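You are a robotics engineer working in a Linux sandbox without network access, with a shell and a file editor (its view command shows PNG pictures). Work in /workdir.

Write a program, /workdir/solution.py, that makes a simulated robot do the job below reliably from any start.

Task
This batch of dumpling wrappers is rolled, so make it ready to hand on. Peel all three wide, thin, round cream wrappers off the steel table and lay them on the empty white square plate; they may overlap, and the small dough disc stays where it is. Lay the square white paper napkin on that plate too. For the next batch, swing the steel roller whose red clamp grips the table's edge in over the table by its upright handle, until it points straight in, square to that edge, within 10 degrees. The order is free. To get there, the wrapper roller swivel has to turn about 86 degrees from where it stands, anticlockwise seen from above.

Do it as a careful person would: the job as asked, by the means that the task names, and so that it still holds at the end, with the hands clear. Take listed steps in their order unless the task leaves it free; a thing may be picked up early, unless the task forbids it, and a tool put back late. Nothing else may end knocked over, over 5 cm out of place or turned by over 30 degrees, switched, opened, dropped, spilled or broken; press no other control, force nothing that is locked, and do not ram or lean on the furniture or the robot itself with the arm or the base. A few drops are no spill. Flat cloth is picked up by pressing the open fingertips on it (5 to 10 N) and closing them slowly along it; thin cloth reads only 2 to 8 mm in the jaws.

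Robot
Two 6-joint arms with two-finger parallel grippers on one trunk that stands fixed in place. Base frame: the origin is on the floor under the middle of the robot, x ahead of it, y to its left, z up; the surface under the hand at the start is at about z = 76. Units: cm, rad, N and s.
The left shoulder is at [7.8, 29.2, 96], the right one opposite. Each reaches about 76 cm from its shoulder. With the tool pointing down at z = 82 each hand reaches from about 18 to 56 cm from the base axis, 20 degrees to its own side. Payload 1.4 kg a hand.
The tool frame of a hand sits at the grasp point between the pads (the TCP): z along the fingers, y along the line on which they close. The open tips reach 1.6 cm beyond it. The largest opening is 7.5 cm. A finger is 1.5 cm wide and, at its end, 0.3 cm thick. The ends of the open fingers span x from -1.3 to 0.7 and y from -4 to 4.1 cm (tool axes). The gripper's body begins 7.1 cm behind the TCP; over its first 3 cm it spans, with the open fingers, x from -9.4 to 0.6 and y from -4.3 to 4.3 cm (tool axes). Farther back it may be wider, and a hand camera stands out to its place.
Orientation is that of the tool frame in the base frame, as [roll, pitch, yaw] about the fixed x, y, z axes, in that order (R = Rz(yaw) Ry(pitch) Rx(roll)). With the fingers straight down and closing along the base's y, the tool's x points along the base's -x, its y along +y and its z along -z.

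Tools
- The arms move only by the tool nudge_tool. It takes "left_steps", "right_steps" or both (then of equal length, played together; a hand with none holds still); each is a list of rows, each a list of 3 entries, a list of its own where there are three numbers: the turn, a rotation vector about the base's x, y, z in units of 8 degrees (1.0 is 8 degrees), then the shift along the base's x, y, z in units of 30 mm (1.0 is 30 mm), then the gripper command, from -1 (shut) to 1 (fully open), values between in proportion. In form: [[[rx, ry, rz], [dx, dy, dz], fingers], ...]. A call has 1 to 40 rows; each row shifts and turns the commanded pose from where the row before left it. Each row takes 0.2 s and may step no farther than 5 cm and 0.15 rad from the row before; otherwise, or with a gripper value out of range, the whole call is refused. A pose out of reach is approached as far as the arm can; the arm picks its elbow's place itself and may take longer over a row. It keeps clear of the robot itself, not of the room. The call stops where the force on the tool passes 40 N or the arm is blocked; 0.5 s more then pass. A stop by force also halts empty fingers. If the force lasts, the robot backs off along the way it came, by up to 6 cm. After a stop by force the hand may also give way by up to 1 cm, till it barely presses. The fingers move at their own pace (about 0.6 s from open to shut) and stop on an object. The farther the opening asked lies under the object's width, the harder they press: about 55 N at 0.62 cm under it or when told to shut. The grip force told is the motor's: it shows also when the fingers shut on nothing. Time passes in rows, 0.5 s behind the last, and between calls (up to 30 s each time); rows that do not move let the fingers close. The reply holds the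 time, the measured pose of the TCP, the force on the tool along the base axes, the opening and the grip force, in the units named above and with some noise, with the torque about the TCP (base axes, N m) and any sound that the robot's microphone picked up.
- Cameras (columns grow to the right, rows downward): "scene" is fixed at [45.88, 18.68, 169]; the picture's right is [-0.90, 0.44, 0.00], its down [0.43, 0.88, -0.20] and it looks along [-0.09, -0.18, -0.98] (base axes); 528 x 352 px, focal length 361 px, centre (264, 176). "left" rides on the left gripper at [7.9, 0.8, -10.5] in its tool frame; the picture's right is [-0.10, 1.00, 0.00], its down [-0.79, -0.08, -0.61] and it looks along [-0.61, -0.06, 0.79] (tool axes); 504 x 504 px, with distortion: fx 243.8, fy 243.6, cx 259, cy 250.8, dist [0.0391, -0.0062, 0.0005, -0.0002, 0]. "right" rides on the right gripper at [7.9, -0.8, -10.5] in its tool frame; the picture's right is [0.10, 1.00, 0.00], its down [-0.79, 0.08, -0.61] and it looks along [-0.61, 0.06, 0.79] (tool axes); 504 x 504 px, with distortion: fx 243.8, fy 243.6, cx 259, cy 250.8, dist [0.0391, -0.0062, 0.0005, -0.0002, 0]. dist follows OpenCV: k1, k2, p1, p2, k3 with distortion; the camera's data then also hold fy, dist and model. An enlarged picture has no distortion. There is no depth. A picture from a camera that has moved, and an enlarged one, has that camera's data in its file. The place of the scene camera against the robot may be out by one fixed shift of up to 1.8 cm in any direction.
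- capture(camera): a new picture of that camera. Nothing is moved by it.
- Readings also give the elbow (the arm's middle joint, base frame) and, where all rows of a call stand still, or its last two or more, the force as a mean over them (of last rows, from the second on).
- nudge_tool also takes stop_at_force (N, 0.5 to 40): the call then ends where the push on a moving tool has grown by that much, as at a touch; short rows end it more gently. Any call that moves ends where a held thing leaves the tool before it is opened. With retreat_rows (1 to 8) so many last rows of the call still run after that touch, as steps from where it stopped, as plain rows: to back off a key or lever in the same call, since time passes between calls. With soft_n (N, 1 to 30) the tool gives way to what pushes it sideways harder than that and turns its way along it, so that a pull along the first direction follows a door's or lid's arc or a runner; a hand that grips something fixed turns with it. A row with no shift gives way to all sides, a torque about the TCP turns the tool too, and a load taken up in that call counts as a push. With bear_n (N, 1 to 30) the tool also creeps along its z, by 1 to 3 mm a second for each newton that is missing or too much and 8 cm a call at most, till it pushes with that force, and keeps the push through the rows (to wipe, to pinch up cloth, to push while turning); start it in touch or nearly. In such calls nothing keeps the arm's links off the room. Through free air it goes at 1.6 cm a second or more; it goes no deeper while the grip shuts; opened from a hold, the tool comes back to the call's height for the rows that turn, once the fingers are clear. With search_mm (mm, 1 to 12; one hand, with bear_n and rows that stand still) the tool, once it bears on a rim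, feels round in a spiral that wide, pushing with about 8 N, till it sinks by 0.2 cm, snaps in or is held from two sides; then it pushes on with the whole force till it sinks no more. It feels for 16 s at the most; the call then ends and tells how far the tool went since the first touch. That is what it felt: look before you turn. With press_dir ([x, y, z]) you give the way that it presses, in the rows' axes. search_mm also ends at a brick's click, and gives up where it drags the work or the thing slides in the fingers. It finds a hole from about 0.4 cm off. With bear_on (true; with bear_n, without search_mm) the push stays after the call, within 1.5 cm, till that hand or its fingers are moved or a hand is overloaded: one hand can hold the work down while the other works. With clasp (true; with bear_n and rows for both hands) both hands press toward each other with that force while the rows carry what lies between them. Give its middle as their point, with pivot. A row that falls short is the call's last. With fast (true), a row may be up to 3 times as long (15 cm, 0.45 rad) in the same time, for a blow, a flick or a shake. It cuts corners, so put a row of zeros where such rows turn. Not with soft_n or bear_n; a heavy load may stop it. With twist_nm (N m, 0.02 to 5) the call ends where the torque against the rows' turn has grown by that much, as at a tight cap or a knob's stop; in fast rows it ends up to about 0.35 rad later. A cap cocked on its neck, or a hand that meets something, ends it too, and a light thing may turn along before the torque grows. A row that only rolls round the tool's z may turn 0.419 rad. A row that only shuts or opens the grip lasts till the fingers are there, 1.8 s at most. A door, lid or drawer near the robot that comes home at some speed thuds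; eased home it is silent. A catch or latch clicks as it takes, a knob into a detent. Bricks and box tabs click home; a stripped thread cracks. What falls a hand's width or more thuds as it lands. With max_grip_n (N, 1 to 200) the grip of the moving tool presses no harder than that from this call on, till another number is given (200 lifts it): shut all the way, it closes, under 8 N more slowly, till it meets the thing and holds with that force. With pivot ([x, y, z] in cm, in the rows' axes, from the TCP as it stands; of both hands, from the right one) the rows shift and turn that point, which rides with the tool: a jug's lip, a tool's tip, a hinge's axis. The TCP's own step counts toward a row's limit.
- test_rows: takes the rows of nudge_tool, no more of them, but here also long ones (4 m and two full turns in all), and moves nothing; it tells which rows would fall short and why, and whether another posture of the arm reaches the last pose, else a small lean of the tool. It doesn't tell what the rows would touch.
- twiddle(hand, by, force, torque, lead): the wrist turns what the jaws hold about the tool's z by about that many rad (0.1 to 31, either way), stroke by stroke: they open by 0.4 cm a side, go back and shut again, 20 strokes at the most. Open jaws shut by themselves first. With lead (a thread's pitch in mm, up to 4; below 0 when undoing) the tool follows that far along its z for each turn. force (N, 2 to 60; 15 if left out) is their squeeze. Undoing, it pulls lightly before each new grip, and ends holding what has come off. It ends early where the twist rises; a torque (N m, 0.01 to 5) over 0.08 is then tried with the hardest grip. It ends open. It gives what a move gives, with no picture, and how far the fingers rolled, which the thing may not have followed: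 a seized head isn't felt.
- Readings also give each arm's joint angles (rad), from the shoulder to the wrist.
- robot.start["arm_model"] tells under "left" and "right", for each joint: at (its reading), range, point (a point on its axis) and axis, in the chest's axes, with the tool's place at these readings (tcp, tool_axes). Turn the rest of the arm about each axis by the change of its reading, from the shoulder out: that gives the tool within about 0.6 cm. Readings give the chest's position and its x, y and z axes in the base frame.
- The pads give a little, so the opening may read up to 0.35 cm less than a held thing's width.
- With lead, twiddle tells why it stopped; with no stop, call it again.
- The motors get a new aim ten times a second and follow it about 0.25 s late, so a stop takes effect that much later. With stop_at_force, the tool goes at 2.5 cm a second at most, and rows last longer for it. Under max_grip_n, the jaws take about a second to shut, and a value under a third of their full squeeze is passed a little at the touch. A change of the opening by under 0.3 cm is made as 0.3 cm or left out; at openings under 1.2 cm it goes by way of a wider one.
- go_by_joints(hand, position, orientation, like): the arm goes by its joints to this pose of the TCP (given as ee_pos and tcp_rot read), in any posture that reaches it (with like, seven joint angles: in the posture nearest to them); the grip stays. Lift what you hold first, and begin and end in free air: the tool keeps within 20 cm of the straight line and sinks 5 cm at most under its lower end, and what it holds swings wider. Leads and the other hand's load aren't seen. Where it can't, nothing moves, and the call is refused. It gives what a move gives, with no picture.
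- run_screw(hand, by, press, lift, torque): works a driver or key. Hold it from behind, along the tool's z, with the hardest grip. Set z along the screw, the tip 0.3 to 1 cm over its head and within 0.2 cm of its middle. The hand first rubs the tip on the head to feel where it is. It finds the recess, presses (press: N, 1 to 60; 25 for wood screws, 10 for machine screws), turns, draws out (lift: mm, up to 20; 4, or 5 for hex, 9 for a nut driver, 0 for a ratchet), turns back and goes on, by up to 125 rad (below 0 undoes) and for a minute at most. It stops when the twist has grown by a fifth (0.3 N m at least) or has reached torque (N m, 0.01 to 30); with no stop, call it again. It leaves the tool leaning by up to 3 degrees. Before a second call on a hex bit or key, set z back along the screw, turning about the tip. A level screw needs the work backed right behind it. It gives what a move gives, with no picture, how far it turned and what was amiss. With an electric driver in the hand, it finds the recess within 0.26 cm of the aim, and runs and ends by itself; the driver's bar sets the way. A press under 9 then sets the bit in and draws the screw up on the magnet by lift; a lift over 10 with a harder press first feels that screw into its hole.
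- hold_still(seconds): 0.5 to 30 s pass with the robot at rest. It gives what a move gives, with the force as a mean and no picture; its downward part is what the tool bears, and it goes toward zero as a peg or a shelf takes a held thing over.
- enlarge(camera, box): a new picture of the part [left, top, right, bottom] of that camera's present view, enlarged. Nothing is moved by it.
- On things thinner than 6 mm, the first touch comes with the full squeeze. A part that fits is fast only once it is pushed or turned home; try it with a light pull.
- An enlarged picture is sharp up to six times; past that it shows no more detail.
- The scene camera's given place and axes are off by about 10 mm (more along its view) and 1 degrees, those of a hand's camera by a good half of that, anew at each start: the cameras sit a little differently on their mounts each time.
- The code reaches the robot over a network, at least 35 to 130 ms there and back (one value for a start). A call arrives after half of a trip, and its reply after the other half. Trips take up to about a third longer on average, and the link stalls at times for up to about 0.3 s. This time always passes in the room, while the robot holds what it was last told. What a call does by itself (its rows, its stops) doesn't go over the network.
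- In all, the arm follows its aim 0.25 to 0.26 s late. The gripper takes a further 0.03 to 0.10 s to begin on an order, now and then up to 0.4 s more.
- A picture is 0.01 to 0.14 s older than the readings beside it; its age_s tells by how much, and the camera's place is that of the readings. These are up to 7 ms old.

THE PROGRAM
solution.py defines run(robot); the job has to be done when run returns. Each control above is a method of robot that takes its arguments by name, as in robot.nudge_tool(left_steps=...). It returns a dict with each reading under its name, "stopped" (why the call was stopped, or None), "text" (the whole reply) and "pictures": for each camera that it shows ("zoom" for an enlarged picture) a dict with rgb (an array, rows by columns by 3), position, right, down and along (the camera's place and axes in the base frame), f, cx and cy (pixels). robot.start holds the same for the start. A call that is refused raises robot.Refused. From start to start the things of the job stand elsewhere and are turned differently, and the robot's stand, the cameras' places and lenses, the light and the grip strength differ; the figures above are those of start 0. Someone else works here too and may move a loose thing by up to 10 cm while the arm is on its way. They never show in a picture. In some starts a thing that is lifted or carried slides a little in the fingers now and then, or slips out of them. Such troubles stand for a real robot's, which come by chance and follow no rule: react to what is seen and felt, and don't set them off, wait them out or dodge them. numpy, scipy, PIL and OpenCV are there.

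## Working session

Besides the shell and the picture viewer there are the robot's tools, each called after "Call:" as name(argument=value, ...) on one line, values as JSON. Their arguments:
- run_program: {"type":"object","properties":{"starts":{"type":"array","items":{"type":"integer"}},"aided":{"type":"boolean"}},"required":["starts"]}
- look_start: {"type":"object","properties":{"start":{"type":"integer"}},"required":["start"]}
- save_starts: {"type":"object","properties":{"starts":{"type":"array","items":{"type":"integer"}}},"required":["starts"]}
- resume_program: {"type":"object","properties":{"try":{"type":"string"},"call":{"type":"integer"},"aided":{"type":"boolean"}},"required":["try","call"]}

Start 0 reads:
t: 0.0
left_ee_pos: [36.39, 14.26, 93.59]
left_tcp_rot: [3.14, -0.017, 3.136]
left_force: [-0.3, -1.0, -1.1]
left_moment: [-0.02, 0.03, -0.01]
left_grip_width: 7.49
left_grasp_force: 0.1
left_joint angles: [0.422, 0.449, 0.0, 1.452, 1.257, 1.566, 0.419]
left_elbow: [18.29, 24.51, 119.78]
right_ee_pos: [39.31, -22.95, 93.71]
right_tcp_rot: [3.135, 0.0, 3.141]
right_force: [-0.4, -0.7, -1.0]
right_moment: [-0.03, 0.01, -0.02]
right_grip_width: 7.49
right_grasp_force: 0.0
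right_joint angles: [0.183, 0.438, 0.0, 1.459, 1.243, 1.564, 0.182]
right_elbow: [19.0, -27.59, 119.9]
chest position: [-0.0, 0.01, 96.0]
chest axes: [[1.0, -0.0002, 0.0], [0.0002, 1.0, 0.0], [0.0, 0.0, 1.0]]
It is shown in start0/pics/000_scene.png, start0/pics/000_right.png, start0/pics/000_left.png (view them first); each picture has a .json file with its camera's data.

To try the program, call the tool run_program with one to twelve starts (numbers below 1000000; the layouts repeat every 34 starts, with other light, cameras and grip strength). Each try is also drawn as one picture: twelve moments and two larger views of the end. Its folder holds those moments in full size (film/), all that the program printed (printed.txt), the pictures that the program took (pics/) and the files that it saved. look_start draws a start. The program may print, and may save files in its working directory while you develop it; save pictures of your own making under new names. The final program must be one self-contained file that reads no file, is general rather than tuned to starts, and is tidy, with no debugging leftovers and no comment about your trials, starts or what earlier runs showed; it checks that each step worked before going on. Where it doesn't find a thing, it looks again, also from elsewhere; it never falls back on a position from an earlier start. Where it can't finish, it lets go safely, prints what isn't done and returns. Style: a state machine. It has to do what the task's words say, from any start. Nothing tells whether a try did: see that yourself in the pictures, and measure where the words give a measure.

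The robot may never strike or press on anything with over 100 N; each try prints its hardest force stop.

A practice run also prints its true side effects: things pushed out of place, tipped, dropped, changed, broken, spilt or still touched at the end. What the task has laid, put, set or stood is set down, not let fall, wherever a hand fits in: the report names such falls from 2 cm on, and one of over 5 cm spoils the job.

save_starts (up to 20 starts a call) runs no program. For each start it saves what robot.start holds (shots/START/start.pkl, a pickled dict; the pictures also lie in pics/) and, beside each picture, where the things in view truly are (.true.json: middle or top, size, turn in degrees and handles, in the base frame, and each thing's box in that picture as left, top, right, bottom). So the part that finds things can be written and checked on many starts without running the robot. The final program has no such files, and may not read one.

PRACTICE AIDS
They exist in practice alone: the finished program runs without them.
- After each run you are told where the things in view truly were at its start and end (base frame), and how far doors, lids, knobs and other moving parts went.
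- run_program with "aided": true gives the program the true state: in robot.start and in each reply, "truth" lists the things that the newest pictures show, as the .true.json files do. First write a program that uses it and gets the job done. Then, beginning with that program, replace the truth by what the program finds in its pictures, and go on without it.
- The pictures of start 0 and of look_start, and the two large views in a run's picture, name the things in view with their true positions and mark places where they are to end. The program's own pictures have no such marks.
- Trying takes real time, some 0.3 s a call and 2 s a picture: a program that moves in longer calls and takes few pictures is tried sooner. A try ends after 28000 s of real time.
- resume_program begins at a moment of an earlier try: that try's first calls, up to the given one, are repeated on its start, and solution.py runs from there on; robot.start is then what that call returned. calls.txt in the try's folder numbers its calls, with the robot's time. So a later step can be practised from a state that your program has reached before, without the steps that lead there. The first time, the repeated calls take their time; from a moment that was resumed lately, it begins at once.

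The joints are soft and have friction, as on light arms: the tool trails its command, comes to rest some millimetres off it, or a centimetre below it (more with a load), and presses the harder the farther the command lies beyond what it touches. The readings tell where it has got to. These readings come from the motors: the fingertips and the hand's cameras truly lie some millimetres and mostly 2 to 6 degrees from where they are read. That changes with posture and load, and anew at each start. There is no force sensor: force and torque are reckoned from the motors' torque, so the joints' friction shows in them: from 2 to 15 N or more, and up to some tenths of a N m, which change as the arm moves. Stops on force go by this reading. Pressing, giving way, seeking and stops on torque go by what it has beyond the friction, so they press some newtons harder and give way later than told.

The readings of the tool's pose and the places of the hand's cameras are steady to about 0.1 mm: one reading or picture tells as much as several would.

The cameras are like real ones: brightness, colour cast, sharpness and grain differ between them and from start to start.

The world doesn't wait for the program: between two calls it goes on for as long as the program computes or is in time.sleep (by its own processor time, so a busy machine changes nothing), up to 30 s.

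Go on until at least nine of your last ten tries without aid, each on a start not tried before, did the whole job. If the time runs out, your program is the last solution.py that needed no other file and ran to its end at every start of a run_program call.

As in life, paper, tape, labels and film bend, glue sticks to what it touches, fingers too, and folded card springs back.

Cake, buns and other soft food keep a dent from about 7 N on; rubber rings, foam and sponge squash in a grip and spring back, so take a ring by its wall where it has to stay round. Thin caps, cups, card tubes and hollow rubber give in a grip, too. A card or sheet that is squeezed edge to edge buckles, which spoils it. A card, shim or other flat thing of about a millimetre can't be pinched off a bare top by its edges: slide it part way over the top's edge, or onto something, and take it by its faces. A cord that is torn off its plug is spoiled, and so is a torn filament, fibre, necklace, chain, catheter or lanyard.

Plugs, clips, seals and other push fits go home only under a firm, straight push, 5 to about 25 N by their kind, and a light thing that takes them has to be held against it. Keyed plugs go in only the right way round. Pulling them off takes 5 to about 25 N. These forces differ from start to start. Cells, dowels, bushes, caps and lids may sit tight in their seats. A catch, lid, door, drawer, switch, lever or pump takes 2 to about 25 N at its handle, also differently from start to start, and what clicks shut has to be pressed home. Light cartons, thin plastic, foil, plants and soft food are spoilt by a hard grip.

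```bash
cd /workdir && ls -laR . | head -50 && cat start0/pics/*.json && nproc && free -g && python3 -c "import cv2, scipy, numpy; print(cv2.__version__, scipy.__version__, numpy.__version__)"
```

```text
.:
total 16
drwxr-xr-x  4 agent agent 4096 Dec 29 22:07 .
drwxr-xr-x 22 root  root  4096 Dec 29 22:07 ..
drwxr-xr-x  2 agent agent 4096 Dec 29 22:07 pics
drwxr-xr-x  3 agent agent 4096 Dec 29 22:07 start0

./pics:
total 8
drwxr-xr-x 2 agent agent 4096 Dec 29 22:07 .
drwxr-xr-x 4 agent agent 4096 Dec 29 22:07 ..

./start0:
total 12
drwxr-xr-x 3 agent agent 4096 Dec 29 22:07 .
drwxr-xr-x 4 agent agent 4096 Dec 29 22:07 ..
drwxr-xr-x 2 agent agent 4096 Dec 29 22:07 pics

./start0/pics:
total 992
drwxr-xr-x 2 agent agent   4096 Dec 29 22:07 .
drwxr-xr-x 3 agent agent   4096 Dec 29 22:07 ..
-rw-r--r-- 1 agent agent    276 Jan  1  1970 000_left.json
-rw-r--r-- 1 agent agent 335528 Jan  1  1970 000_left.png
-rw-r--r-- 1 agent agent    275 Jan  1  1970 000_right.json
-rw-r--r-- 1 agent agent 339302 Jan  1  1970 000_right.png
-rw-r--r-- 1 agent agent    195 Jan  1  1970 000_scene.json
-rw-r--r-- 1 agent agent 318297 Jan  1  1970 000_scene.png
{"position": [28.63, 15.18, 104.27], "right": [0.1026, 0.9947, 0.0004], "down": [0.7969, -0.0824, 0.5985], "along": [0.5953, -0.0611, -0.8011], "f": 243.8, "cx": 259.0, "cy": 250.8, "fy": 243.6, "dist": [0.0391, -0.0062, 0.0005, -0.0002, 0], "model": "radial", "age_s": 0.096}{"position": [31.35, -23.82, 104.16], "right": [-0.097, 0.9953, 0.0079], "down": [0.7876, 0.0719, 0.6118], "along": [0.6084, 0.0656, -0.7909], "f": 243.8, "cx": 259.0, "cy": 250.8, "fy": 243.6, "dist": [0.0391, -0.0062, 0.0005, -0.0002, 0], "model": "radial", "age_s": 0.076}{"position": [45.88, 18.68, 169.0], "right": [-0.8971, 0.4419, 0.0], "down": [0.4327, 0.8783, -0.2035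], "along": [-0.0899, -0.1825, -0.9791], "f": 360.6, "cx": 264.0, "cy": 176.0, "age_s": 0.099}2
               total        used        free      shared  buff/cache   available
Mem:               3           0           3           0           0           3
Swap:              0           0           0
4.12.0 1.16.1 2.3.5
```

View /workdir/start0/pics/000_scene.png

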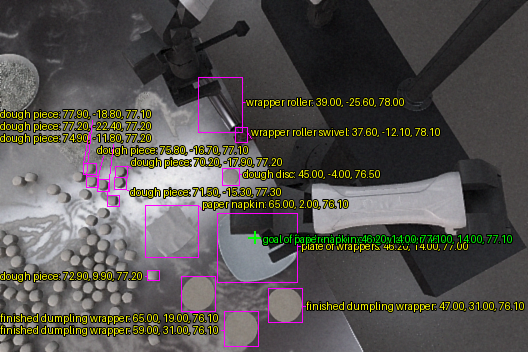

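View /workdir/start0/pics/000_right.png

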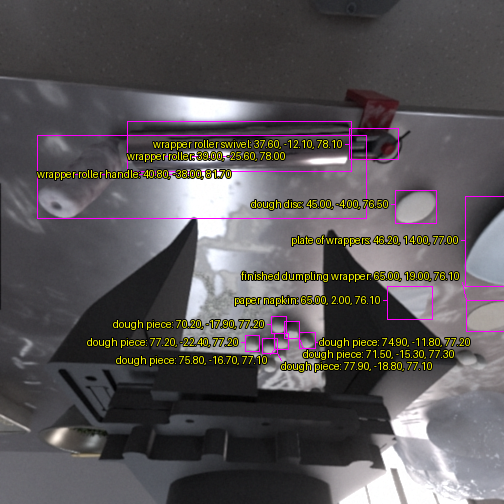

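View /workdir/start0/pics/000_left.png

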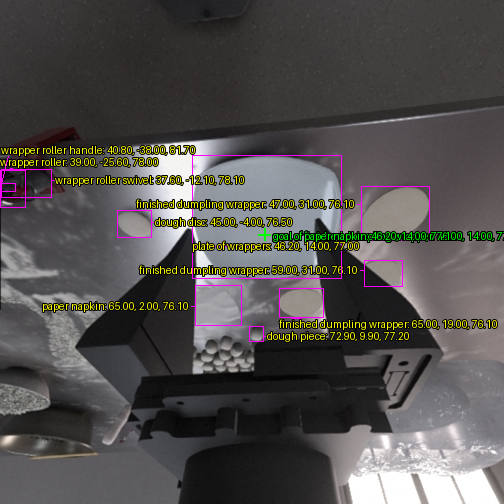

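Call:
save_starts(starts=[0,1,2,3,4,5,6,7,8,9,10,11,12,13,14,15,16,17,18,19])

```text
shots/0: start.pkl, pics/000_scene.true.json, pics/000_right.true.json, pics/000_left.true.json
shots/1: start.pkl, pics/000_scene.true.json, pics/000_right.true.json, pics/000_left.true.json
shots/2: start.pkl, pics/000_scene.true.json, pics/000_right.true.json, pics/000_left.true.json
shots/3: start.pkl, pics/000_scene.true.json, pics/000_right.true.json, pics/000_left.true.json
shots/4: start.pkl, pics/000_scene.true.json, pics/000_right.true.json, pics/000_left.true.json
shots/5: start.pkl, pics/000_scene.true.json, pics/000_right.true.json, pics/000_left.true.json
shots/6: start.pkl, pics/000_scene.true.json, pics/000_right.true.json, pics/000_left.true.json
shots/7: start.pkl, pics/000_scene.true.json, pics/000_right.true.json, pics/000_left.true.json
shots/8: start.pkl, pics/000_scene.true.json, pics/000_right.true.json, pics/000_left.true.json
shots/9: start.pkl, pics/000_scene.true.json, pics/000_right.true.json, pics/000_left.true.json
shots/10: start.pkl, pics/000_scene.true.json, pics/000_right.true.json, pics/000_left.true.json
shots/11: start.pkl, pics/000_scene.true.json, pics/000_right.true.json, pics/000_left.true.json
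shots/12: start.pkl, pics/000_scene.true.json, pics/000_right.true.json, pics/000_left.true.json
shots/13: start.pkl, pics/000_scene.true.json, pics/000_right.true.json, pics/000_left.true.json
shots/14: start.pkl, pics/000_scene.true.json, pics/000_right.true.json, pics/000_left.true.json
shots/15: start.pkl, pics/000_scene.true.json, pics/000_right.true.json, pics/000_left.true.json
shots/16: start.pkl, pics/000_scene.true.json, pics/000_right.true.json, pics/000_left.true.json
shots/17: start.pkl, pics/000_scene.true.json, pics/000_right.true.json, pics/000_left.true.json
shots/18: start.pkl, pics/000_scene.true.json, pics/000_right.true.json, pics/000_left.true.json
shots/19: start.pkl, pics/000_scene.true.json, pics/000_right.true.json, pics/000_left.true.json
```

Call:
save_starts(starts=[20,21,22,23,24,25,26,27,28,29,30,31,32,33])

```text
shots/20: start.pkl, pics/000_scene.true.json, pics/000_right.true.json, pics/000_left.true.json
shots/21: start.pkl, pics/000_scene.true.json, pics/000_right.true.json, pics/000_left.true.json
shots/22: start.pkl, pics/000_scene.true.json, pics/000_right.true.json, pics/000_left.true.json
shots/23: start.pkl, pics/000_scene.true.json, pics/000_right.true.json, pics/000_left.true.json
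shots/24: start.pkl, pics/000_scene.true.json, pics/000_right.true.json, pics/000_left.true.json
shots/25: start.pkl, pics/000_scene.true.json, pics/000_right.true.json, pics/000_left.true.json
shots/26: start.pkl, pics/000_scene.true.json, pics/000_right.true.json, pics/000_left.true.json
shots/27: start.pkl, pics/000_scene.true.json, pics/000_right.true.json, pics/000_left.true.json
shots/28: start.pkl, pics/000_scene.true.json, pics/000_right.true.json, pics/000_left.true.json
shots/29: start.pkl, pics/000_scene.true.json, pics/000_right.true.json, pics/000_left.true.json
shots/30: start.pkl, pics/000_scene.true.json, pics/000_right.true.json, pics/000_left.true.json
shots/31: start.pkl, pics/000_scene.true.json, pics/000_right.true.json, pics/000_left.true.json
shots/32: start.pkl, pics/000_scene.true.json, pics/000_right.true.json, pics/000_left.true.json
shots/33: start.pkl, pics/000_scene.true.json, pics/000_right.true.json, pics/000_left.true.json
```

```bash
cd /workdir && ls -R shots/0 && cat shots/0/pics/000_scene.true.json && python3 -c "
import pickle
d=pickle.load(open('shots/0/start.pkl','rb'))
for k,v in d.items():
    if k=='pictures':
        for c,p in v.items(): print(c,{a:(b.shape if a=='rgb' else b) for a,b in p.items()})
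    else: print(k,':',v)
"
```

```text
shots/0:
pics
start.pkl

shots/0/pics:
000_left.json
000_left.png
000_left.true.json
000_right.json
000_right.png
000_right.true.json
000_scene.json
000_scene.png
000_scene.true.json
{"time_s": 0.0, "things": [{"name": "finished dumpling wrapper", "centre": [59.0, 31.0, 76.1], "corners": [[62.9, 30.5, 76.1], [59.5, 35.0, 76.1], [55.0, 31.5, 76.1], [59.1, 26.9, 76.1]], "top_z": 76.1, "own_corners": [[56.2, 33.9, 76.1], [56.2, 28.3, 76.1], [61.9, 28.0, 76.1], [61.8, 33.7, 76.1]], "lies_open": 1.0, "box": [224, 311, 258, 346]}, {"name": "plate of wrappers", "centre": [46.2, 14.0, 77.0], "size": [18.8, 18.8, 2.0], "yaw": -4.0, "tilt": 0, "foot_top_z": [76.0, 78.0], "box": [217, 213, 297, 282]}, {"name": "finished dumpling wrapper", "centre": [47.0, 31.0, 76.1], "corners": [[51.0, 31.0, 76.1], [47.0, 35.1, 76.1], [42.8, 31.0, 76.1], [47.6, 26.9, 76.1]], "top_z": 76.1, "own_corners": [[44.1, 33.9, 76.1], [44.2, 28.2, 76.1], [50.0, 28.0, 76.1], [49.9, 33.9, 76.1]], "lies_open": 1.0, "box": [268, 288, 302, 322]}, {"name": "finished dumpling wrapper", "centre": [65.0, 19.0, 76.1], "corners": [[68.8, 17.4, 76.1], [67.0, 22.5, 76.1], [61.5, 21.1, 76.1], [62.9, 15.4, 76.1]], "top_z": 76.1, "own_corners": [[62.2, 22.0, 76.1], [61.9, 16.1, 76.1], [68.1, 16.5, 76.1], [68.0, 21.8, 76.1]], "lies_open": 1.0, "box": [181, 276, 215, 311]}, {"name": "paper napkin", "centre": [65.0, 2.0, 76.1], "corners": [[70.5, -1.9, 76.0], [68.7, 7.4, 76.1], [58.9, 5.5, 76.0], [60.9, -3.7, 76.0]], "top_z": 76.4, "own_corners": [[58.9, 5.5, 76.0], [60.9, -3.7, 76.0], [70.5, -1.9, 76.0], [68.7, 7.4, 76.1]], "lies_open": 1.0, "box": [145, 205, 198, 257]}, {"name": "wrapper roller swivel", "centre": [37.6, -12.1, 78.1], "moves": "turns", "axis": [0.0, 0.0, 1.0], "pivot":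 [37.6, -11.6, 76.0], "now": 0.0, "shut_open": [0.0, 360.0], "box": [235, 127, 247, 142]}, {"name": "wrapper roller", "centre": [39.0, -25.6, 78.0], "moves": "turns", "axis": [0.11, -0.99, 0.0], "pivot": [37.6, -11.6, 78.0], "now": 0.0, "shut_open": [0.0, 360.0], "box": [198, 77, 242, 132]}, {"name": "wrapper roller handle", "centre": [40.8, -38.0, 81.7], "handles": [[40.4, -38.7, 82.2]], "moves": "turns", "axis": [-0.99, -0.11, 0.0], "pivot": [37.8, -13.6, 78.0], "now": -0.0, "shut_open": [0.0, 30.0]}, {"name": "dough disc", "centre": [45.0, -4.0, 76.5], "corners": [[46.9, -5.0, 76.5], [45.5, -1.9, 76.5], [43.1, -2.9, 76.4], [44.0, -5.9, 76.5]], "top_z": 76.9, "box": [222, 168, 239, 185]}, {"name": "dough piece", "centre": [70.2, -17.9, 77.2], "corners": [[71.5, -17.4, 77.2], [69.6, -16.7, 77.2], [68.9, -18.2, 76.9], [70.8, -19.1, 77.2]], "top_z": 78.4, "box": [115, 166, 127, 177]}, {"name": "dough piece", "centre": [71.5, -15.3, 77.3], "corners": [[72.9, -15.1, 77.6], [71.4, -13.9, 77.0], [70.2, -15.4, 77.0], [71.7, -16.6, 77.5]], "top_z": 78.5, "box": [114, 177, 126, 189]}, {"name": "dough piece", "centre": [72.9, 9.9, 77.2], "corners": [[74.3, 10.2, 76.9], [72.2, 11.2, 76.9], [71.5, 9.7, 76.9], [73.5, 8.7, 76.9]], "top_z": 78.5, "box": [147, 270, 159, 280]}, {"name": "dough piece", "centre": [75.8, -16.7, 77.1], "corners": [[77.0, -16.3, 76.5], [75.3, -15.4, 77.1], [74.4, -17.2, 77.2], [76.1, -18.1, 77.1]], "top_z": 78.3, "box": [97, 179, 109, 191]}, {"name": "dough piece", "centre": [74.9, -11.8, 77.2], "corners": [[76.2, -11.2, 76.9], [74.7, -10.4, 76.9], [73.6, -12.3, 76.9], [75.0, -13.2, 76.9]], "top_z": 78.5, "box": [107, 195, 119, 206]}, {"name": "dough piece", "centre": [77.2, -22.4, 77.2], "corners": [[78.5, -22.0, 77.2], [76.7, -21.2, 77.2], [75.9, -22.9, 77.2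], [77.6, -23.7, 77.2]], "top_z": 78.4, "box": [83, 163, 96, 174]}, {"name": "dough piece", "centre": [77.9, -18.8, 77.1], "corners": [[79.1, -19.6, 77.1], [78.7, -17.7, 77.1], [76.8, -18.2, 77.1], [77.2, -20.1, 77.1]], "top_z": 78.2, "box": [86, 176, 98, 187]}]}stopped : None
text : t: 0.0
left_ee_pos: [36.39, 14.26, 93.59]
left_tcp_rot: [3.14, -0.017, 3.136]
left_force: [-0.3, -1.0, -1.1]
left_moment: [-0.02, 0.03, -0.01]
left_grip_width: 7.49
left_grasp_force: 0.1
left_joint angles: [0.422, 0.449, 0.0, 1.452, 1.257, 1.566, 0.419]
left_elbow: [18.29, 24.51, 119.78]
right_ee_pos: [39.31, -22.95, 93.71]
right_tcp_rot: [3.135, 0.0, 3.141]
right_force: [-0.4, -0.7, -1.0]
right_moment: [-0.03, 0.01, -0.02]
right_grip_width: 7.49
right_grasp_force: 0.0
right_joint angles: [0.183, 0.438, 0.0, 1.459, 1.243, 1.564, 0.182]
right_elbow: [19.0, -27.59, 119.9]
chest position: [-0.0, 0.01, 96.0]
chest axes: [[1.0, -0.0002, 0.0], [0.0002, 1.0, 0.0], [0.0, 0.0, 1.0]]
t : 0.0
left_ee_pos : [36.39, 14.26, 93.59]
left_tcp_rot : [3.14, -0.017, 3.136]
left_force : [-0.3, -1.0, -1.1]
left_moment : [-0.02, 0.03, -0.01]
left_grip_width : 7.49
left_grasp_force : 0.1
left_joint angles : [0.422, 0.449, 0.0, 1.452, 1.257, 1.566, 0.419]
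left_elbow : [18.29, 24.51, 119.78]
right_ee_pos : [39.31, -22.95, 93.71]
right_tcp_rot : [3.135, 0.0, 3.141]
right_force : [-0.4, -0.7, -1.0]
right_moment : [-0.03, 0.01, -0.02]
right_grip_width : 7.49
right_grasp_force : 0.0
right_joint angles : [0.183, 0.438, 0.0, 1.459, 1.243, 1.564, 0.182]
right_elbow : [19.0, -27.59, 119.9]
chest position : [-0.0, 0.01, 96.0]
chest axes : [[1.0, -0.0002, 0.0], [0.0002, 1.0, 0.0], [0.0, 0.0, 1.0]]
scene {'position': array([ 45.88,  18.68, 169.  ]), 'right': array([-0.8971,  0.4419,  0.    ]), 'down': array([ 0.4327,  0.8783, -0.2035]), 'along': array([-0.0899, -0.1825, -0.9791]), 'f': 360.6, 'cx': 264.0, 'cy': 176.0, 'age_s': 0.099, 'rgb': (352, 528, 3)}
right {'position': array([ 31.35, -23.82, 104.16]), 'right': array([-0.097 ,  0.9953,  0.0079]), 'down': array([0.7876, 0.0719, 0.6118]), 'along': array([ 0.6084,  0.0656, -0.7909]), 'f': 243.8, 'cx': 259.0, 'cy': 250.8, 'fy': 243.6, 'dist': array([ 0.0391, -0.0062,  0.0005, -0.0002,  0.    ]), 'model': 'radial', 'age_s': 0.076, 'rgb': (504, 504, 3)}
left {'position': array([ 28.63,  15.18, 104.27]), 'right': array([1.026e-01, 9.947e-01, 4.000e-04]), 'down': array([ 0.7969, -0.0824,  0.5985]), 'along': array([ 0.5953, -0.0611, -0.8011]), 'f': 243.8, 'cx': 259.0, 'cy': 250.8, 'fy': 243.6, 'dist': array([ 0.0391, -0.0062,  0.0005, -0.0002,  0.    ]), 'model': 'radial', 'age_s': 0.096, 'rgb': (504, 504, 3)}
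arm_model : {'left': {'at': [0.42272, 0.44803, 0.0, 1.45281, 1.25646, 1.56504, 0.41853], 'range': [[-2.58309, 3.01942], [-1.53589, 2.05949], [0.0, 0.0], [0.03491, 3.05433], [-1.53589, 1.53589], [0.03491, 3.10669], [-2.05949, 2.05949]], 'point': [[6.0, 30.0, -4.09], [7.82, 29.18, 0.0], [7.82, 29.18, 0.0], [18.25, 24.49, 23.79], [41.17, 14.18, 21.53], [44.66, 12.61, 14.07], [41.0, 14.23, 10.6]], 'axis': [[0.0, 0.0, -1.0], [0.4102, 0.912, 0.0], [0.0, 0.0, 0.0], [0.4102, 0.912, 0.0], [0.4102, 0.912, 0.0], [0.9119, -0.4102, -0.0158], [0.0167, -0.0013, 0.9999]], 'slides': [False, False, False, False, False, False, False], 'tcp': [36.38, 14.27, -2.43], 'tool_axes': [[-0.9999, 0.0042, 0.0167], [0.0042, 1.0, 0.0012], [-0.0167, 0.0013, -0.9999]]}, 'right': {'at': [0.18274, 0.43843, 0.0, 1.4591, 1.24337, 1.56399, 0.18186], 'range': [[-2.58309, 3.01942], [-1.53589, 2.05949], [0.0, 0.0], [0.03491, 3.05433], [-1.53589, 1.53589], [0.03491, 3.10669], [-2.05949, 2.05949]], 'point': [[6.0, -30.0, -4.09], [7.97, -29.63, 0.0], [7.97, -29.63, 0.0], [18.99, -27.6, 23.9], [43.7, -23.03, 21.72], [47.59, -22.32, 14.33], [43.7, -23.01, 10.79]], 'axis': [[0.0, 0.0, 1.0], [-0.1817, 0.9834, 0.0], [0.0, 0.0, 0.0], [-0.1817, 0.9834, 0.0], [-0.1817, 0.9834, 0.0], [-0.9834, -0.1817, -0.0006], [-0.0006, 0.0068, -1.0]], 'slides': [False, False, False, False, False, False, False], 'tcp': [39.29, -22.92, -2.3], 'tool_axes': [[-1.0, -0.0008, 0.0006], [-0.0008, 1.0, 0.0068], [-0.0006, 0.0068, -1.0]]}}
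```

```bash
cd /workdir && mkdir -p dev && cat > dev/common.py <<'E'
import pickle, json, numpy as np, cv2
def load(s): return pickle.load(open(f'/workdir/shots/{s}/start.pkl','rb'))
def truth(s):
    out=[];seen=set()
    for c in ('scene','left','right'):
        for t in json.load(open(f'/workdir/shots/{s}/pics/000_{c}.true.json'))['things']:
            k=(t['name'],tuple(t['centre']))
            if k not in seen: seen.add(k); out.append(t)
    return out
def save(name,rgb): cv2.imwrite(name,cv2.cvtColor(np.ascontiguousarray(rgb),cv2.COLOR_RGB2BGR))
E
cd dev && python3 -c "
from common import *
for k in range(0,34,9):
    ims=[]
    for s in range(k,k+9):
        if s<34:
            im=load(s)['pictures']['scene']['rgb'].copy(); cv2.putText(im,str(s),(5,20),0,0.7,(255,255,0),2)
        else: im=np.zeros_like(im)
        ims.append(im)
    save(f'm{k}.png',np.vstack([np.hstack(ims[i:i+3]) for i in (0,3,6)]))
for s in range(34):
    d=load(s);T=truth(s)
    print(s,'L',d['left_ee_pos'],'R',d['right_ee_pos'],'cam',d['pictures']['scene']['position'],d['pictures']['scene']['f'],d['pictures']['scene']['rgb'].shape, d['chest position'])
    for t in T:
        if t['name']!='dough piece': print('    ',t['name'],t['centre'],{k:t[k] for k in ('yaw','size','axis','pivot','handles','top_z') if k in t})
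" | head -150
```

```text
0 L [36.39, 14.26, 93.59] R [39.31, -22.95, 93.71] cam [ 45.88  18.68 169.  ] 360.6 (352, 528, 3) [-0.0, 0.01, 96.0]
     finished dumpling wrapper [59.0, 31.0, 76.1] {'top_z': 76.1}
     plate of wrappers [46.2, 14.0, 77.0] {'yaw': -4.0, 'size': [18.8, 18.8, 2.0]}
     finished dumpling wrapper [47.0, 31.0, 76.1] {'top_z': 76.1}
     finished dumpling wrapper [65.0, 19.0, 76.1] {'top_z': 76.1}
     paper napkin [65.0, 2.0, 76.1] {'top_z': 76.4}
     wrapper roller swivel [37.6, -12.1, 78.1] {'axis': [0.0, 0.0, 1.0], 'pivot': [37.6, -11.6, 76.0]}
     wrapper roller [39.0, -25.6, 78.0] {'axis': [0.11, -0.99, 0.0], 'pivot': [37.6, -11.6, 78.0]}
     wrapper roller handle [40.8, -38.0, 81.7] {'axis': [-0.99, -0.11, 0.0], 'pivot': [37.8, -13.6, 78.0], 'handles': [[40.4, -38.7, 82.2]]}
     dough disc [45.0, -4.0, 76.5] {'top_z': 76.9}
1 L [31.82, 10.42, 93.79] R [33.42, -20.79, 93.71] cam [ 53.05   9.67 168.41] 368.8 (352, 528, 3) [-0.01, 0.01, 96.0]
     finished dumpling wrapper [59.0, 31.0, 76.1] {'top_z': 76.1}
     plate of wrappers [44.4, 16.6, 77.0] {'yaw': 177.0, 'size': [18.8, 18.8, 2.0]}
     finished dumpling wrapper [47.0, 31.0, 76.1] {'top_z': 76.1}
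     finished dumpling wrapper [65.0, 19.0, 76.1] {'top_z': 76.1}
     paper napkin [65.0, 2.0, 76.1] {'top_z': 76.4}
     wrapper roller swivel [37.6, -12.1, 78.1] {'axis': [0.0, 0.0, 1.0], 'pivot': [37.6, -11.6, 76.0]}
     wrapper roller [39.0, -25.6, 78.0] {'axis': [0.11, -0.99, 0.0], 'pivot': [37.6, -11.6, 78.0]}
     wrapper roller handle [40.8, -38.0, 81.7] {'axis': [-0.99, -0.11, 0.0], 'pivot': [37.8, -13.6, 78.0], 'handles': [[40.4, -38.7, 82.2]]}
     dough disc [45.0, -4.0, 76.5] {'top_z': 76.9}
2 L [26.1, 7.59, 101.45] R [32.8, -21.84, 99.64] cam [ 66.7   17.54 165.75] 353.6 (352, 528, 3) [-0.02, 0.0, 96.01]
     finished dumpling wrapper [64.0, 31.0, 76.1] {'top_z': 76.1}
     plate of wrappers [49.7, 14.9, 77.0] {'yaw': -165.0, 'size': [18.8, 18.8, 2.0]}
     finished dumpling wrapper [52.0, 31.0, 76.1] {'top_z': 76.1}
     finished dumpling wrapper [70.0, 19.0, 76.1] {'top_z': 76.1}
     paper napkin [70.0, 2.0, 76.1] {'top_z': 76.4}
     wrapper roller swivel [42.6, -12.1, 78.1] {'axis': [0.0, 0.0, 1.0], 'pivot': [42.6, -11.6, 76.0]}
     wrapper roller [44.0, -25.6, 78.0] {'axis': [0.11, -0.99, 0.0], 'pivot': [42.6, -11.6, 78.0]}
     wrapper roller handle [45.8, -38.0, 81.7] {'axis': [-0.99, -0.11, 0.0], 'pivot': [42.8, -13.6, 78.0], 'handles': [[45.4, -38.7, 82.2]]}
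     dough disc [50.0, -4.0, 76.5] {'top_z': 76.9}
3 L [26.97, 3.79, 93.79] R [32.31, -22.62, 93.69] cam [ 43.23  19.47 166.63] 401.6 (352, 528, 3) [0.01, 0.0, 95.99]
     finished dumpling wrapper [59.0, 26.0, 76.1] {'top_z': 76.1}
     plate of wrappers [44.7, 10.0, 77.0] {'yaw': 103.0, 'size': [18.8, 18.8, 2.0]}
     finished dumpling wrapper [47.0, 26.0, 76.1] {'top_z': 76.1}
     finished dumpling wrapper [65.0, 14.0, 76.1] {'top_z': 76.1}
     paper napkin [65.0, -3.0, 76.1] {'top_z': 76.4}
     wrapper roller swivel [37.6, -17.1, 78.1] {'axis': [0.0, 0.0, 1.0], 'pivot': [37.6, -16.6, 76.0]}
     wrapper roller [39.0, -30.6, 78.0] {'axis': [0.11, -0.99, 0.0], 'pivot': [37.6, -16.6, 78.0]}
     wrapper roller handle [40.8, -43.0, 81.7] {'axis': [-0.99, -0.11, 0.0], 'pivot': [37.8, -18.6, 78.0], 'handles': [[40.4, -43.7, 82.2]]}
     dough disc [45.0, -9.0, 76.5] {'top_z': 76.9}
4 L [31.53, 11.5, 99.19] R [32.92, -21.19, 93.67] cam [ 61.05  13.8  166.14] 357.0 (352, 528, 3) [-0.01, -0.0, 96.0]
     finished dumpling wrapper [59.0, 31.0, 76.1] {'top_z': 76.1}
     plate of wrappers [43.3, 13.4, 77.0] {'yaw': -105.0, 'size': [18.8, 18.8, 2.0]}
     finished dumpling wrapper [47.0, 31.0, 76.1] {'top_z': 76.1}
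     finished dumpling wrapper [65.0, 19.0, 76.1] {'top_z': 76.1}
     paper napkin [65.0, 2.0, 76.1] {'top_z': 76.4}
     wrapper roller swivel [37.6, -12.1, 78.1] {'axis': [0.0, 0.0, 1.0], 'pivot': [37.6, -11.6, 76.0]}
     wrapper roller [39.0, -25.6, 78.0] {'axis': [0.11, -0.99, 0.0], 'pivot': [37.6, -11.6, 78.0]}
     wrapper roller handle [40.8, -38.0, 81.7] {'axis': [-0.99, -0.11, 0.0], 'pivot': [37.8, -13.6, 78.0], 'handles': [[40.4, -38.7, 82.2]]}
     dough disc [45.0, -4.0, 76.5] {'top_z': 76.9}
5 L [26.33, 7.5, 101.4] R [35.39, -17.43, 93.74] cam [ 30.87  11.16 168.78] 483.6 (352, 528, 3) [-0.01, 0.0, 96.01]
     finished dumpling wrapper [59.0, 31.0, 76.1] {'top_z': 76.1}
     plate of wrappers [43.3, 16.1, 77.0] {'yaw': -174.0, 'size': [18.8, 18.8, 2.0]}
     finished dumpling wrapper [47.0, 31.0, 76.1] {'top_z': 76.1}
     finished dumpling wrapper [65.0, 19.0, 76.1] {'top_z': 76.1}
     paper napkin [65.0, 2.0, 76.1] {'top_z': 76.4}
     wrapper roller swivel [37.6, -12.1, 78.1] {'axis': [0.0, 0.0, 1.0], 'pivot': [37.6, -11.6, 76.0]}
     wrapper roller [39.0, -25.6, 78.0] {'axis': [0.11, -0.99, 0.0], 'pivot': [37.6, -11.6, 78.0]}
     dough disc [45.0, -4.0, 76.5] {'top_z': 76.9}
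     wrapper roller handle [40.8, -38.0, 81.7] {'axis': [-0.99, -0.11, 0.0], 'pivot': [37.8, -13.6, 78.0], 'handles': [[40.4, -38.7, 82.2]]}
6 L [31.28, 11.33, 99.53] R [31.42, -11.1, 99.05] cam [ 14.22  27.47 201.57] 483.6 (352, 528, 3) [-0.01, -0.0, 96.01]
     finished dumpling wrapper [59.0, 36.0, 76.1] {'top_z': 76.1}
     plate of wrappers [46.4, 18.3, 77.0] {'yaw': -169.0, 'size': [18.8, 18.8, 2.0]}
     finished dumpling wrapper [47.0, 36.0, 76.1] {'top_z': 76.1}
     finished dumpling wrapper [65.0, 24.0, 76.1] {'top_z': 76.1}
     paper napkin [65.0, 7.0, 76.1] {'top_z': 76.4}
     wrapper roller swivel [37.6, -7.1, 78.1] {'axis': [0.0, 0.0, 1.0], 'pivot': [37.6, -6.6, 76.0]}
     wrapper roller [39.0, -20.6, 78.0] {'axis': [0.11, -0.99, 0.0], 'pivot': [37.6, -6.6, 78.0]}
     dough disc [45.0, 1.0, 76.5] {'top_z': 76.9}
     wrapper roller handle [40.8, -33.0, 81.7] {'axis': [-0.99, -0.11, 0.0], 'pivot': [37.8, -8.6, 78.0], 'handles': [[40.4, -33.7, 82.2]]}
7 L [35.43, 17.5, 93.76] R [29.91, -14.8, 96.54] cam [ 42.62  -2.77 168.48] 483.6 (352, 528, 3) [-0.01, 0.0, 96.0]
     finished dumpling wrapper [59.0, 36.0, 76.1] {'top_z': 76.1}
     plate of wrappers [45.2, 17.4, 77.0] {'yaw': 118.0, 'size': [18.8, 18.8, 2.0]}
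     finished dumpling wrapper [47.0, 36.0, 76.1] {'top_z': 76.1}
     finished dumpling wrapper [65.0, 24.0, 76.1] {'top_z': 76.1}
     paper napkin [65.0, 7.0, 76.1] {'top_z': 76.4}
     wrapper roller swivel [37.6, -7.1, 78.1] {'axis': [0.0, 0.0, 1.0], 'pivot': [37.6, -6.6, 76.0]}
     wrapper roller [39.0, -20.6, 78.0] {'axis': [0.11, -0.99, 0.0], 'pivot': [37.6, -6.6, 78.0]}
     wrapper roller handle [40.8, -33.0, 81.7] {'axis': [-0.99, -0.11, 0.0], 'pivot': [37.8, -8.6, 78.0], 'handles': [[40.4, -33.7, 82.2]]}
     dough disc [45.0, 1.0, 76.5] {'top_z': 76.9}
8 L [30.64, 13.63, 99.41] R [34.49, -19.01, 93.68] cam [ 34.33  16.11 170.45] 446.5 (352, 528, 3) [0.01, -0.0, 96.01]
     finished dumpling wrapper [59.0, 36.0, 76.1] {'top_z': 76.1}
     plate of wrappers [45.7, 16.8, 77.0] {'yaw': -140.0, 'size': [18.8, 18.8, 2.0]}
     finished dumpling wrapper [47.0, 36.0, 76.1] {'top_z': 76.1}
     finished dumpling wrapper [65.0, 24.0, 76.1] {'top_z': 76.1}
     paper napkin [65.0, 7.0, 76.1] {'top_z': 76.4}
     wrapper roller swivel [37.6, -7.1, 78.1] {'axis': [0.0, 0.0, 1.0], 'pivot': [37.6, -6.6, 76.0]}
     wrapper roller [39.0, -20.6, 78.0] {'axis': [0.11, -0.99, 0.0], 'pivot': [37.6, -6.6, 78.0]}
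     wrapper roller handle [40.8, -33.0, 81.7] {'axis': [-0.99, -0.11, 0.0], 'pivot': [37.8, -8.6, 78.0], 'handles': [[40.4, -33.7, 82.2]]}
     dough disc [45.0, 1.0, 76.5] {'top_z': 76.9}
9 L [26.01, 8.59, 99.03] R [29.77, -14.96, 97.25] cam [ 55.01  12.22 168.84] 389.0 (352, 528, 3) [0.01, -0.0, 96.01]
     finished dumpling wrapper [64.0, 36.0, 76.1] {'top_z': 76.1}
     plate of wrappers [50.5, 19.1, 77.0] {'yaw': 98.0, 'size': [18.8, 18.8, 2.0]}
     finished dumpling wrapper [52.0, 36.0, 76.1] {'top_z': 76.1}
     finished dumpling wrapper [70.0, 24.0, 76.1] {'top_z': 76.1}
     paper napkin [70.0, 7.0, 76.1] {'top_z': 76.4}
     wrapper roller swivel [42.6, -7.1, 78.1] {'axis': [0.0, 0.0, 1.0], 'pivot': [42.6, -6.6, 76.0]}
     wrapper roller [44.0, -20.6, 78.0] {'axis': [0.11, -0.99, 0.0], 'pivot': [42.6, -6.6, 78.0]}
     wrapper roller handle [45.8, -33.0, 81.7] {'axis': [-0.99, -0.11, 0.0], 'pivot': [42.8, -8.6, 78.0], 'handles': [[45.4, -33.7, 82.2]]}
     dough disc [50.0, 1.0, 76.5] {'top_z': 76.9}
10 L [27.31, 1.64, 93.81] R [33.0, -21.66, 100.21] cam [ 21.7   -4.85 166.35] 441.2 (352, 528, 3) [0.01, -0.0, 96.02]
     finished dumpling wrapper [59.0, 26.0, 76.1] {'top_z': 76.1}
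     plate of wrappers [47.7, 9.0, 77.0] {'yaw': 2.0, 'size': [18.8, 18.8, 2.0]}
     finished dumpling wrapper [47.0, 26.0, 76.1] {'top_z': 76.1}
     finished dumpling wrapper [65.0, 14.0, 76.1] {'top_z': 76.1}
     paper napkin [65.0, -3.0, 76.1] {'top_z': 76.4}
     wrapper roller swivel [37.6, -17.1, 78.1] {'axis': [0.0, 0.0, 1.0], 'pivot': [37.6, -16.6, 76.0]}
     wrapper roller [39.0, -30.6, 78.0] {'axis': [0.11, -0.99, 0.0], 'pivot': [37.6, -16.6, 78.0]}
     dough disc [45.0, -9.0, 76.5] {'top_z': 76.9}
     wrapper roller handle [40.8, -43.0, 81.7] {'axis': [-0.99, -0.11, 0.0], 'pivot': [37.8, -18.6, 78.0], 'handles': [[40.4, -43.7, 82.2]]}
11 L [26.52, 6.23, 100.3] R [33.39, -21.1, 99.34] cam [ 50.99  15.65 168.54] 340.7 (352, 528, 3) [-0.01, 0.02, 95.99]
     finished dumpling wrapper [59.0, 31.0, 76.1] {'top_z': 76.1}
     plate of wrappers [43.7, 14.3, 77.0] {'yaw': 84.0, 'size': [18.8, 18.8, 2.0]}
     finished dumpling wrapper [47.0, 31.0, 76.1] {'top_z': 76.1}
     finished dumpling wrapper [65.0, 19.0, 76.1] {'top_z': 76.1}
     paper napkin [65.0, 2.0, 76.1] {'top_z': 76.4}
     wrapper roller swivel [37.6, -12.1, 78.1] {'axis': [0.0, 0.0, 1.0], 'pivot': [37.6, -11.6, 76.0]}
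     wrapper roller [39.0, -25.6, 78.0] {'axis': [0.11, -0.99, 0.0], 'pivot': [37.6, -11.6, 78.0]}
     wrapper roller handle [40.8, -38.0, 81.7] {'axis': [-0.99, -0.11, 0.0], 'pivot': [37.8, -13.6, 78.0], 'handles': [[40.4, -38.7, 82.2]]}
     dough disc [45.0, -4.0, 76.5] {'top_z': 76.9}
12 L [32.3, 8.06, 93.79] R [33.61, -20.38, 97.29] cam [ 57.37  11.3  165.83] 358.8 (352, 528, 3) [-0.0, -0.01, 96.0]
     finished dumpling wrapper [54.0, 31.0, 76.1] {'top_z': 76.1}
     plate of wrappers [38.6, 15.5, 77.0] {'yaw': 13.0, 'size': [18.8, 18.8, 2.0]}
     finished dumpling wrapper [42.0, 31.0, 76.1] {'top_z': 76.1}
     finished dumpling wrapper [60.0, 19.0, 76.1] {'top_z': 76.1}
     paper napkin [60.0, 2.0, 76.1] {'top_z': 76.4}
     wrapper roller swivel [32.6, -12.1, 78.1] {'axis': [0.0, 0.0, 1.0], 'pivot': [32.6, -11.6, 76.0]}
     wrapper roller [34.0, -25.6, 78.0] {'axis': [0.11, -0.99, 0.0], 'pivot': [32.6, -11.6, 78.0]}
     dough disc [40.0, -4.0, 76.5] {'top_z': 76.9}
     wrapper roller handle [35.8, -38.0, 81.7] {'axis': [-0.99, -0.11, 0.0], 'pivot': [32.8, -13.6, 78.0], 'handles': [[35.4, -38.7, 82.2]]}
13 L [25.85, 9.13, 99.23] R [32.71, -21.68, 93.65] cam [ 25.19  11.47 168.61] 483.6 (352, 528, 3) [-0.01, 0.0, 96.01]
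     finished dumpling wrapper [59.0, 31.0, 76.1] {'top_z': 76.1}
     plate of wrappers [46.2, 13.2, 77.0] {'yaw': 70.0, 'size': [18.8, 18.8, 2.0]}
     finished dumpling wrapper [47.0, 31.0, 76.1] {'top_z': 76.1}
     finished dumpling wrapper [65.0, 19.0, 76.1] {'top_z': 76.1}
     paper napkin [65.0, 2.0, 76.1] {'top_z': 76.4}
     wrapper roller swivel [37.6, -12.1, 78.1] {'axis': [0.0, 0.0, 1.0], 'pivot': [37.6, -11.6, 76.0]}
     wrapper roller [39.0, -25.6, 78.0] {'axis': [0.11, -0.99, 0.0], 'pivot': [37.6, -11.6, 78.0]}
     wrapper roller handle [40.8, -38.0, 81.7] {'axis': [-0.99, -0.11, 0.0], 'pivot': [37.8, -13.6, 78.0], 'handles': [[40.4, -38.7, 82.2]]}
     dough disc [45.0, -4.0, 76.5] {'top_z': 76.9}
14 L [26.76, 5.21, 99.78] R [32.3, -22.74, 93.69] cam [ 60.53  20.4  163.45] 341.7 (352, 528, 3) [-0.0, 0.01, 95.99]
     finished dumpling wrapper [59.0, 26.0, 76.1] {'top_z': 76.1}
     plate of wrappers [44.3, 7.7, 77.0] {'yaw': -75.0, 'size': [18.8, 18.8, 2.0]}
     finished dumpling wrapper [47.0, 26.0, 76.1] {'top_z': 76.1}
     finished dumpling wrapper [65.0, 14.0, 76.1] {'top_z': 76.1}
     paper napkin [65.0, -3.0, 76.1] {'top_z': 76.4}
     wrapper roller swivel [37.6, -17.1, 78.1] {'axis': [0.0, 0.0, 1.0], 'pivot': [37.6, -16.6, 76.0]}
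     wrapper roller [39.0, -30.6, 78.0] {'axis': [0.11, -0.99, 0.0], 'pivot': [37.6, -16.6, 78.0]}
     wrapper roller handle [40.8, -43.0, 81.7] {'axis': [-0.99, -0.11, 0.0], 'pivot': [37.8, -18.6, 78.0], 'handles': [[40.4, -43.7, 82.2]]}
     dough disc [45.0, -9.0, 76.5] {'top_z': 76.9}Traceback (most recent call last):
  File "<string>", line 15, in <module>
    if t['name']!='dough piece': print('    ',t['name'],t['centre'],{k:t[k] for k in ('yaw','size','axis','pivot','handles','top_z') if k in t})
                                 ~~~~~^^^^^^^^^^^^^^^^^^^^^^^^^^^^^^^^^^^^^^^^^^^^^^^^^^^^^^^^^^^^^^^^^^^^^^^^^^^^^^^^^^^^^^^^^^^^^^^^^^^^^^^^^^
BrokenPipeError: [Errno 32] Broken pipe
```

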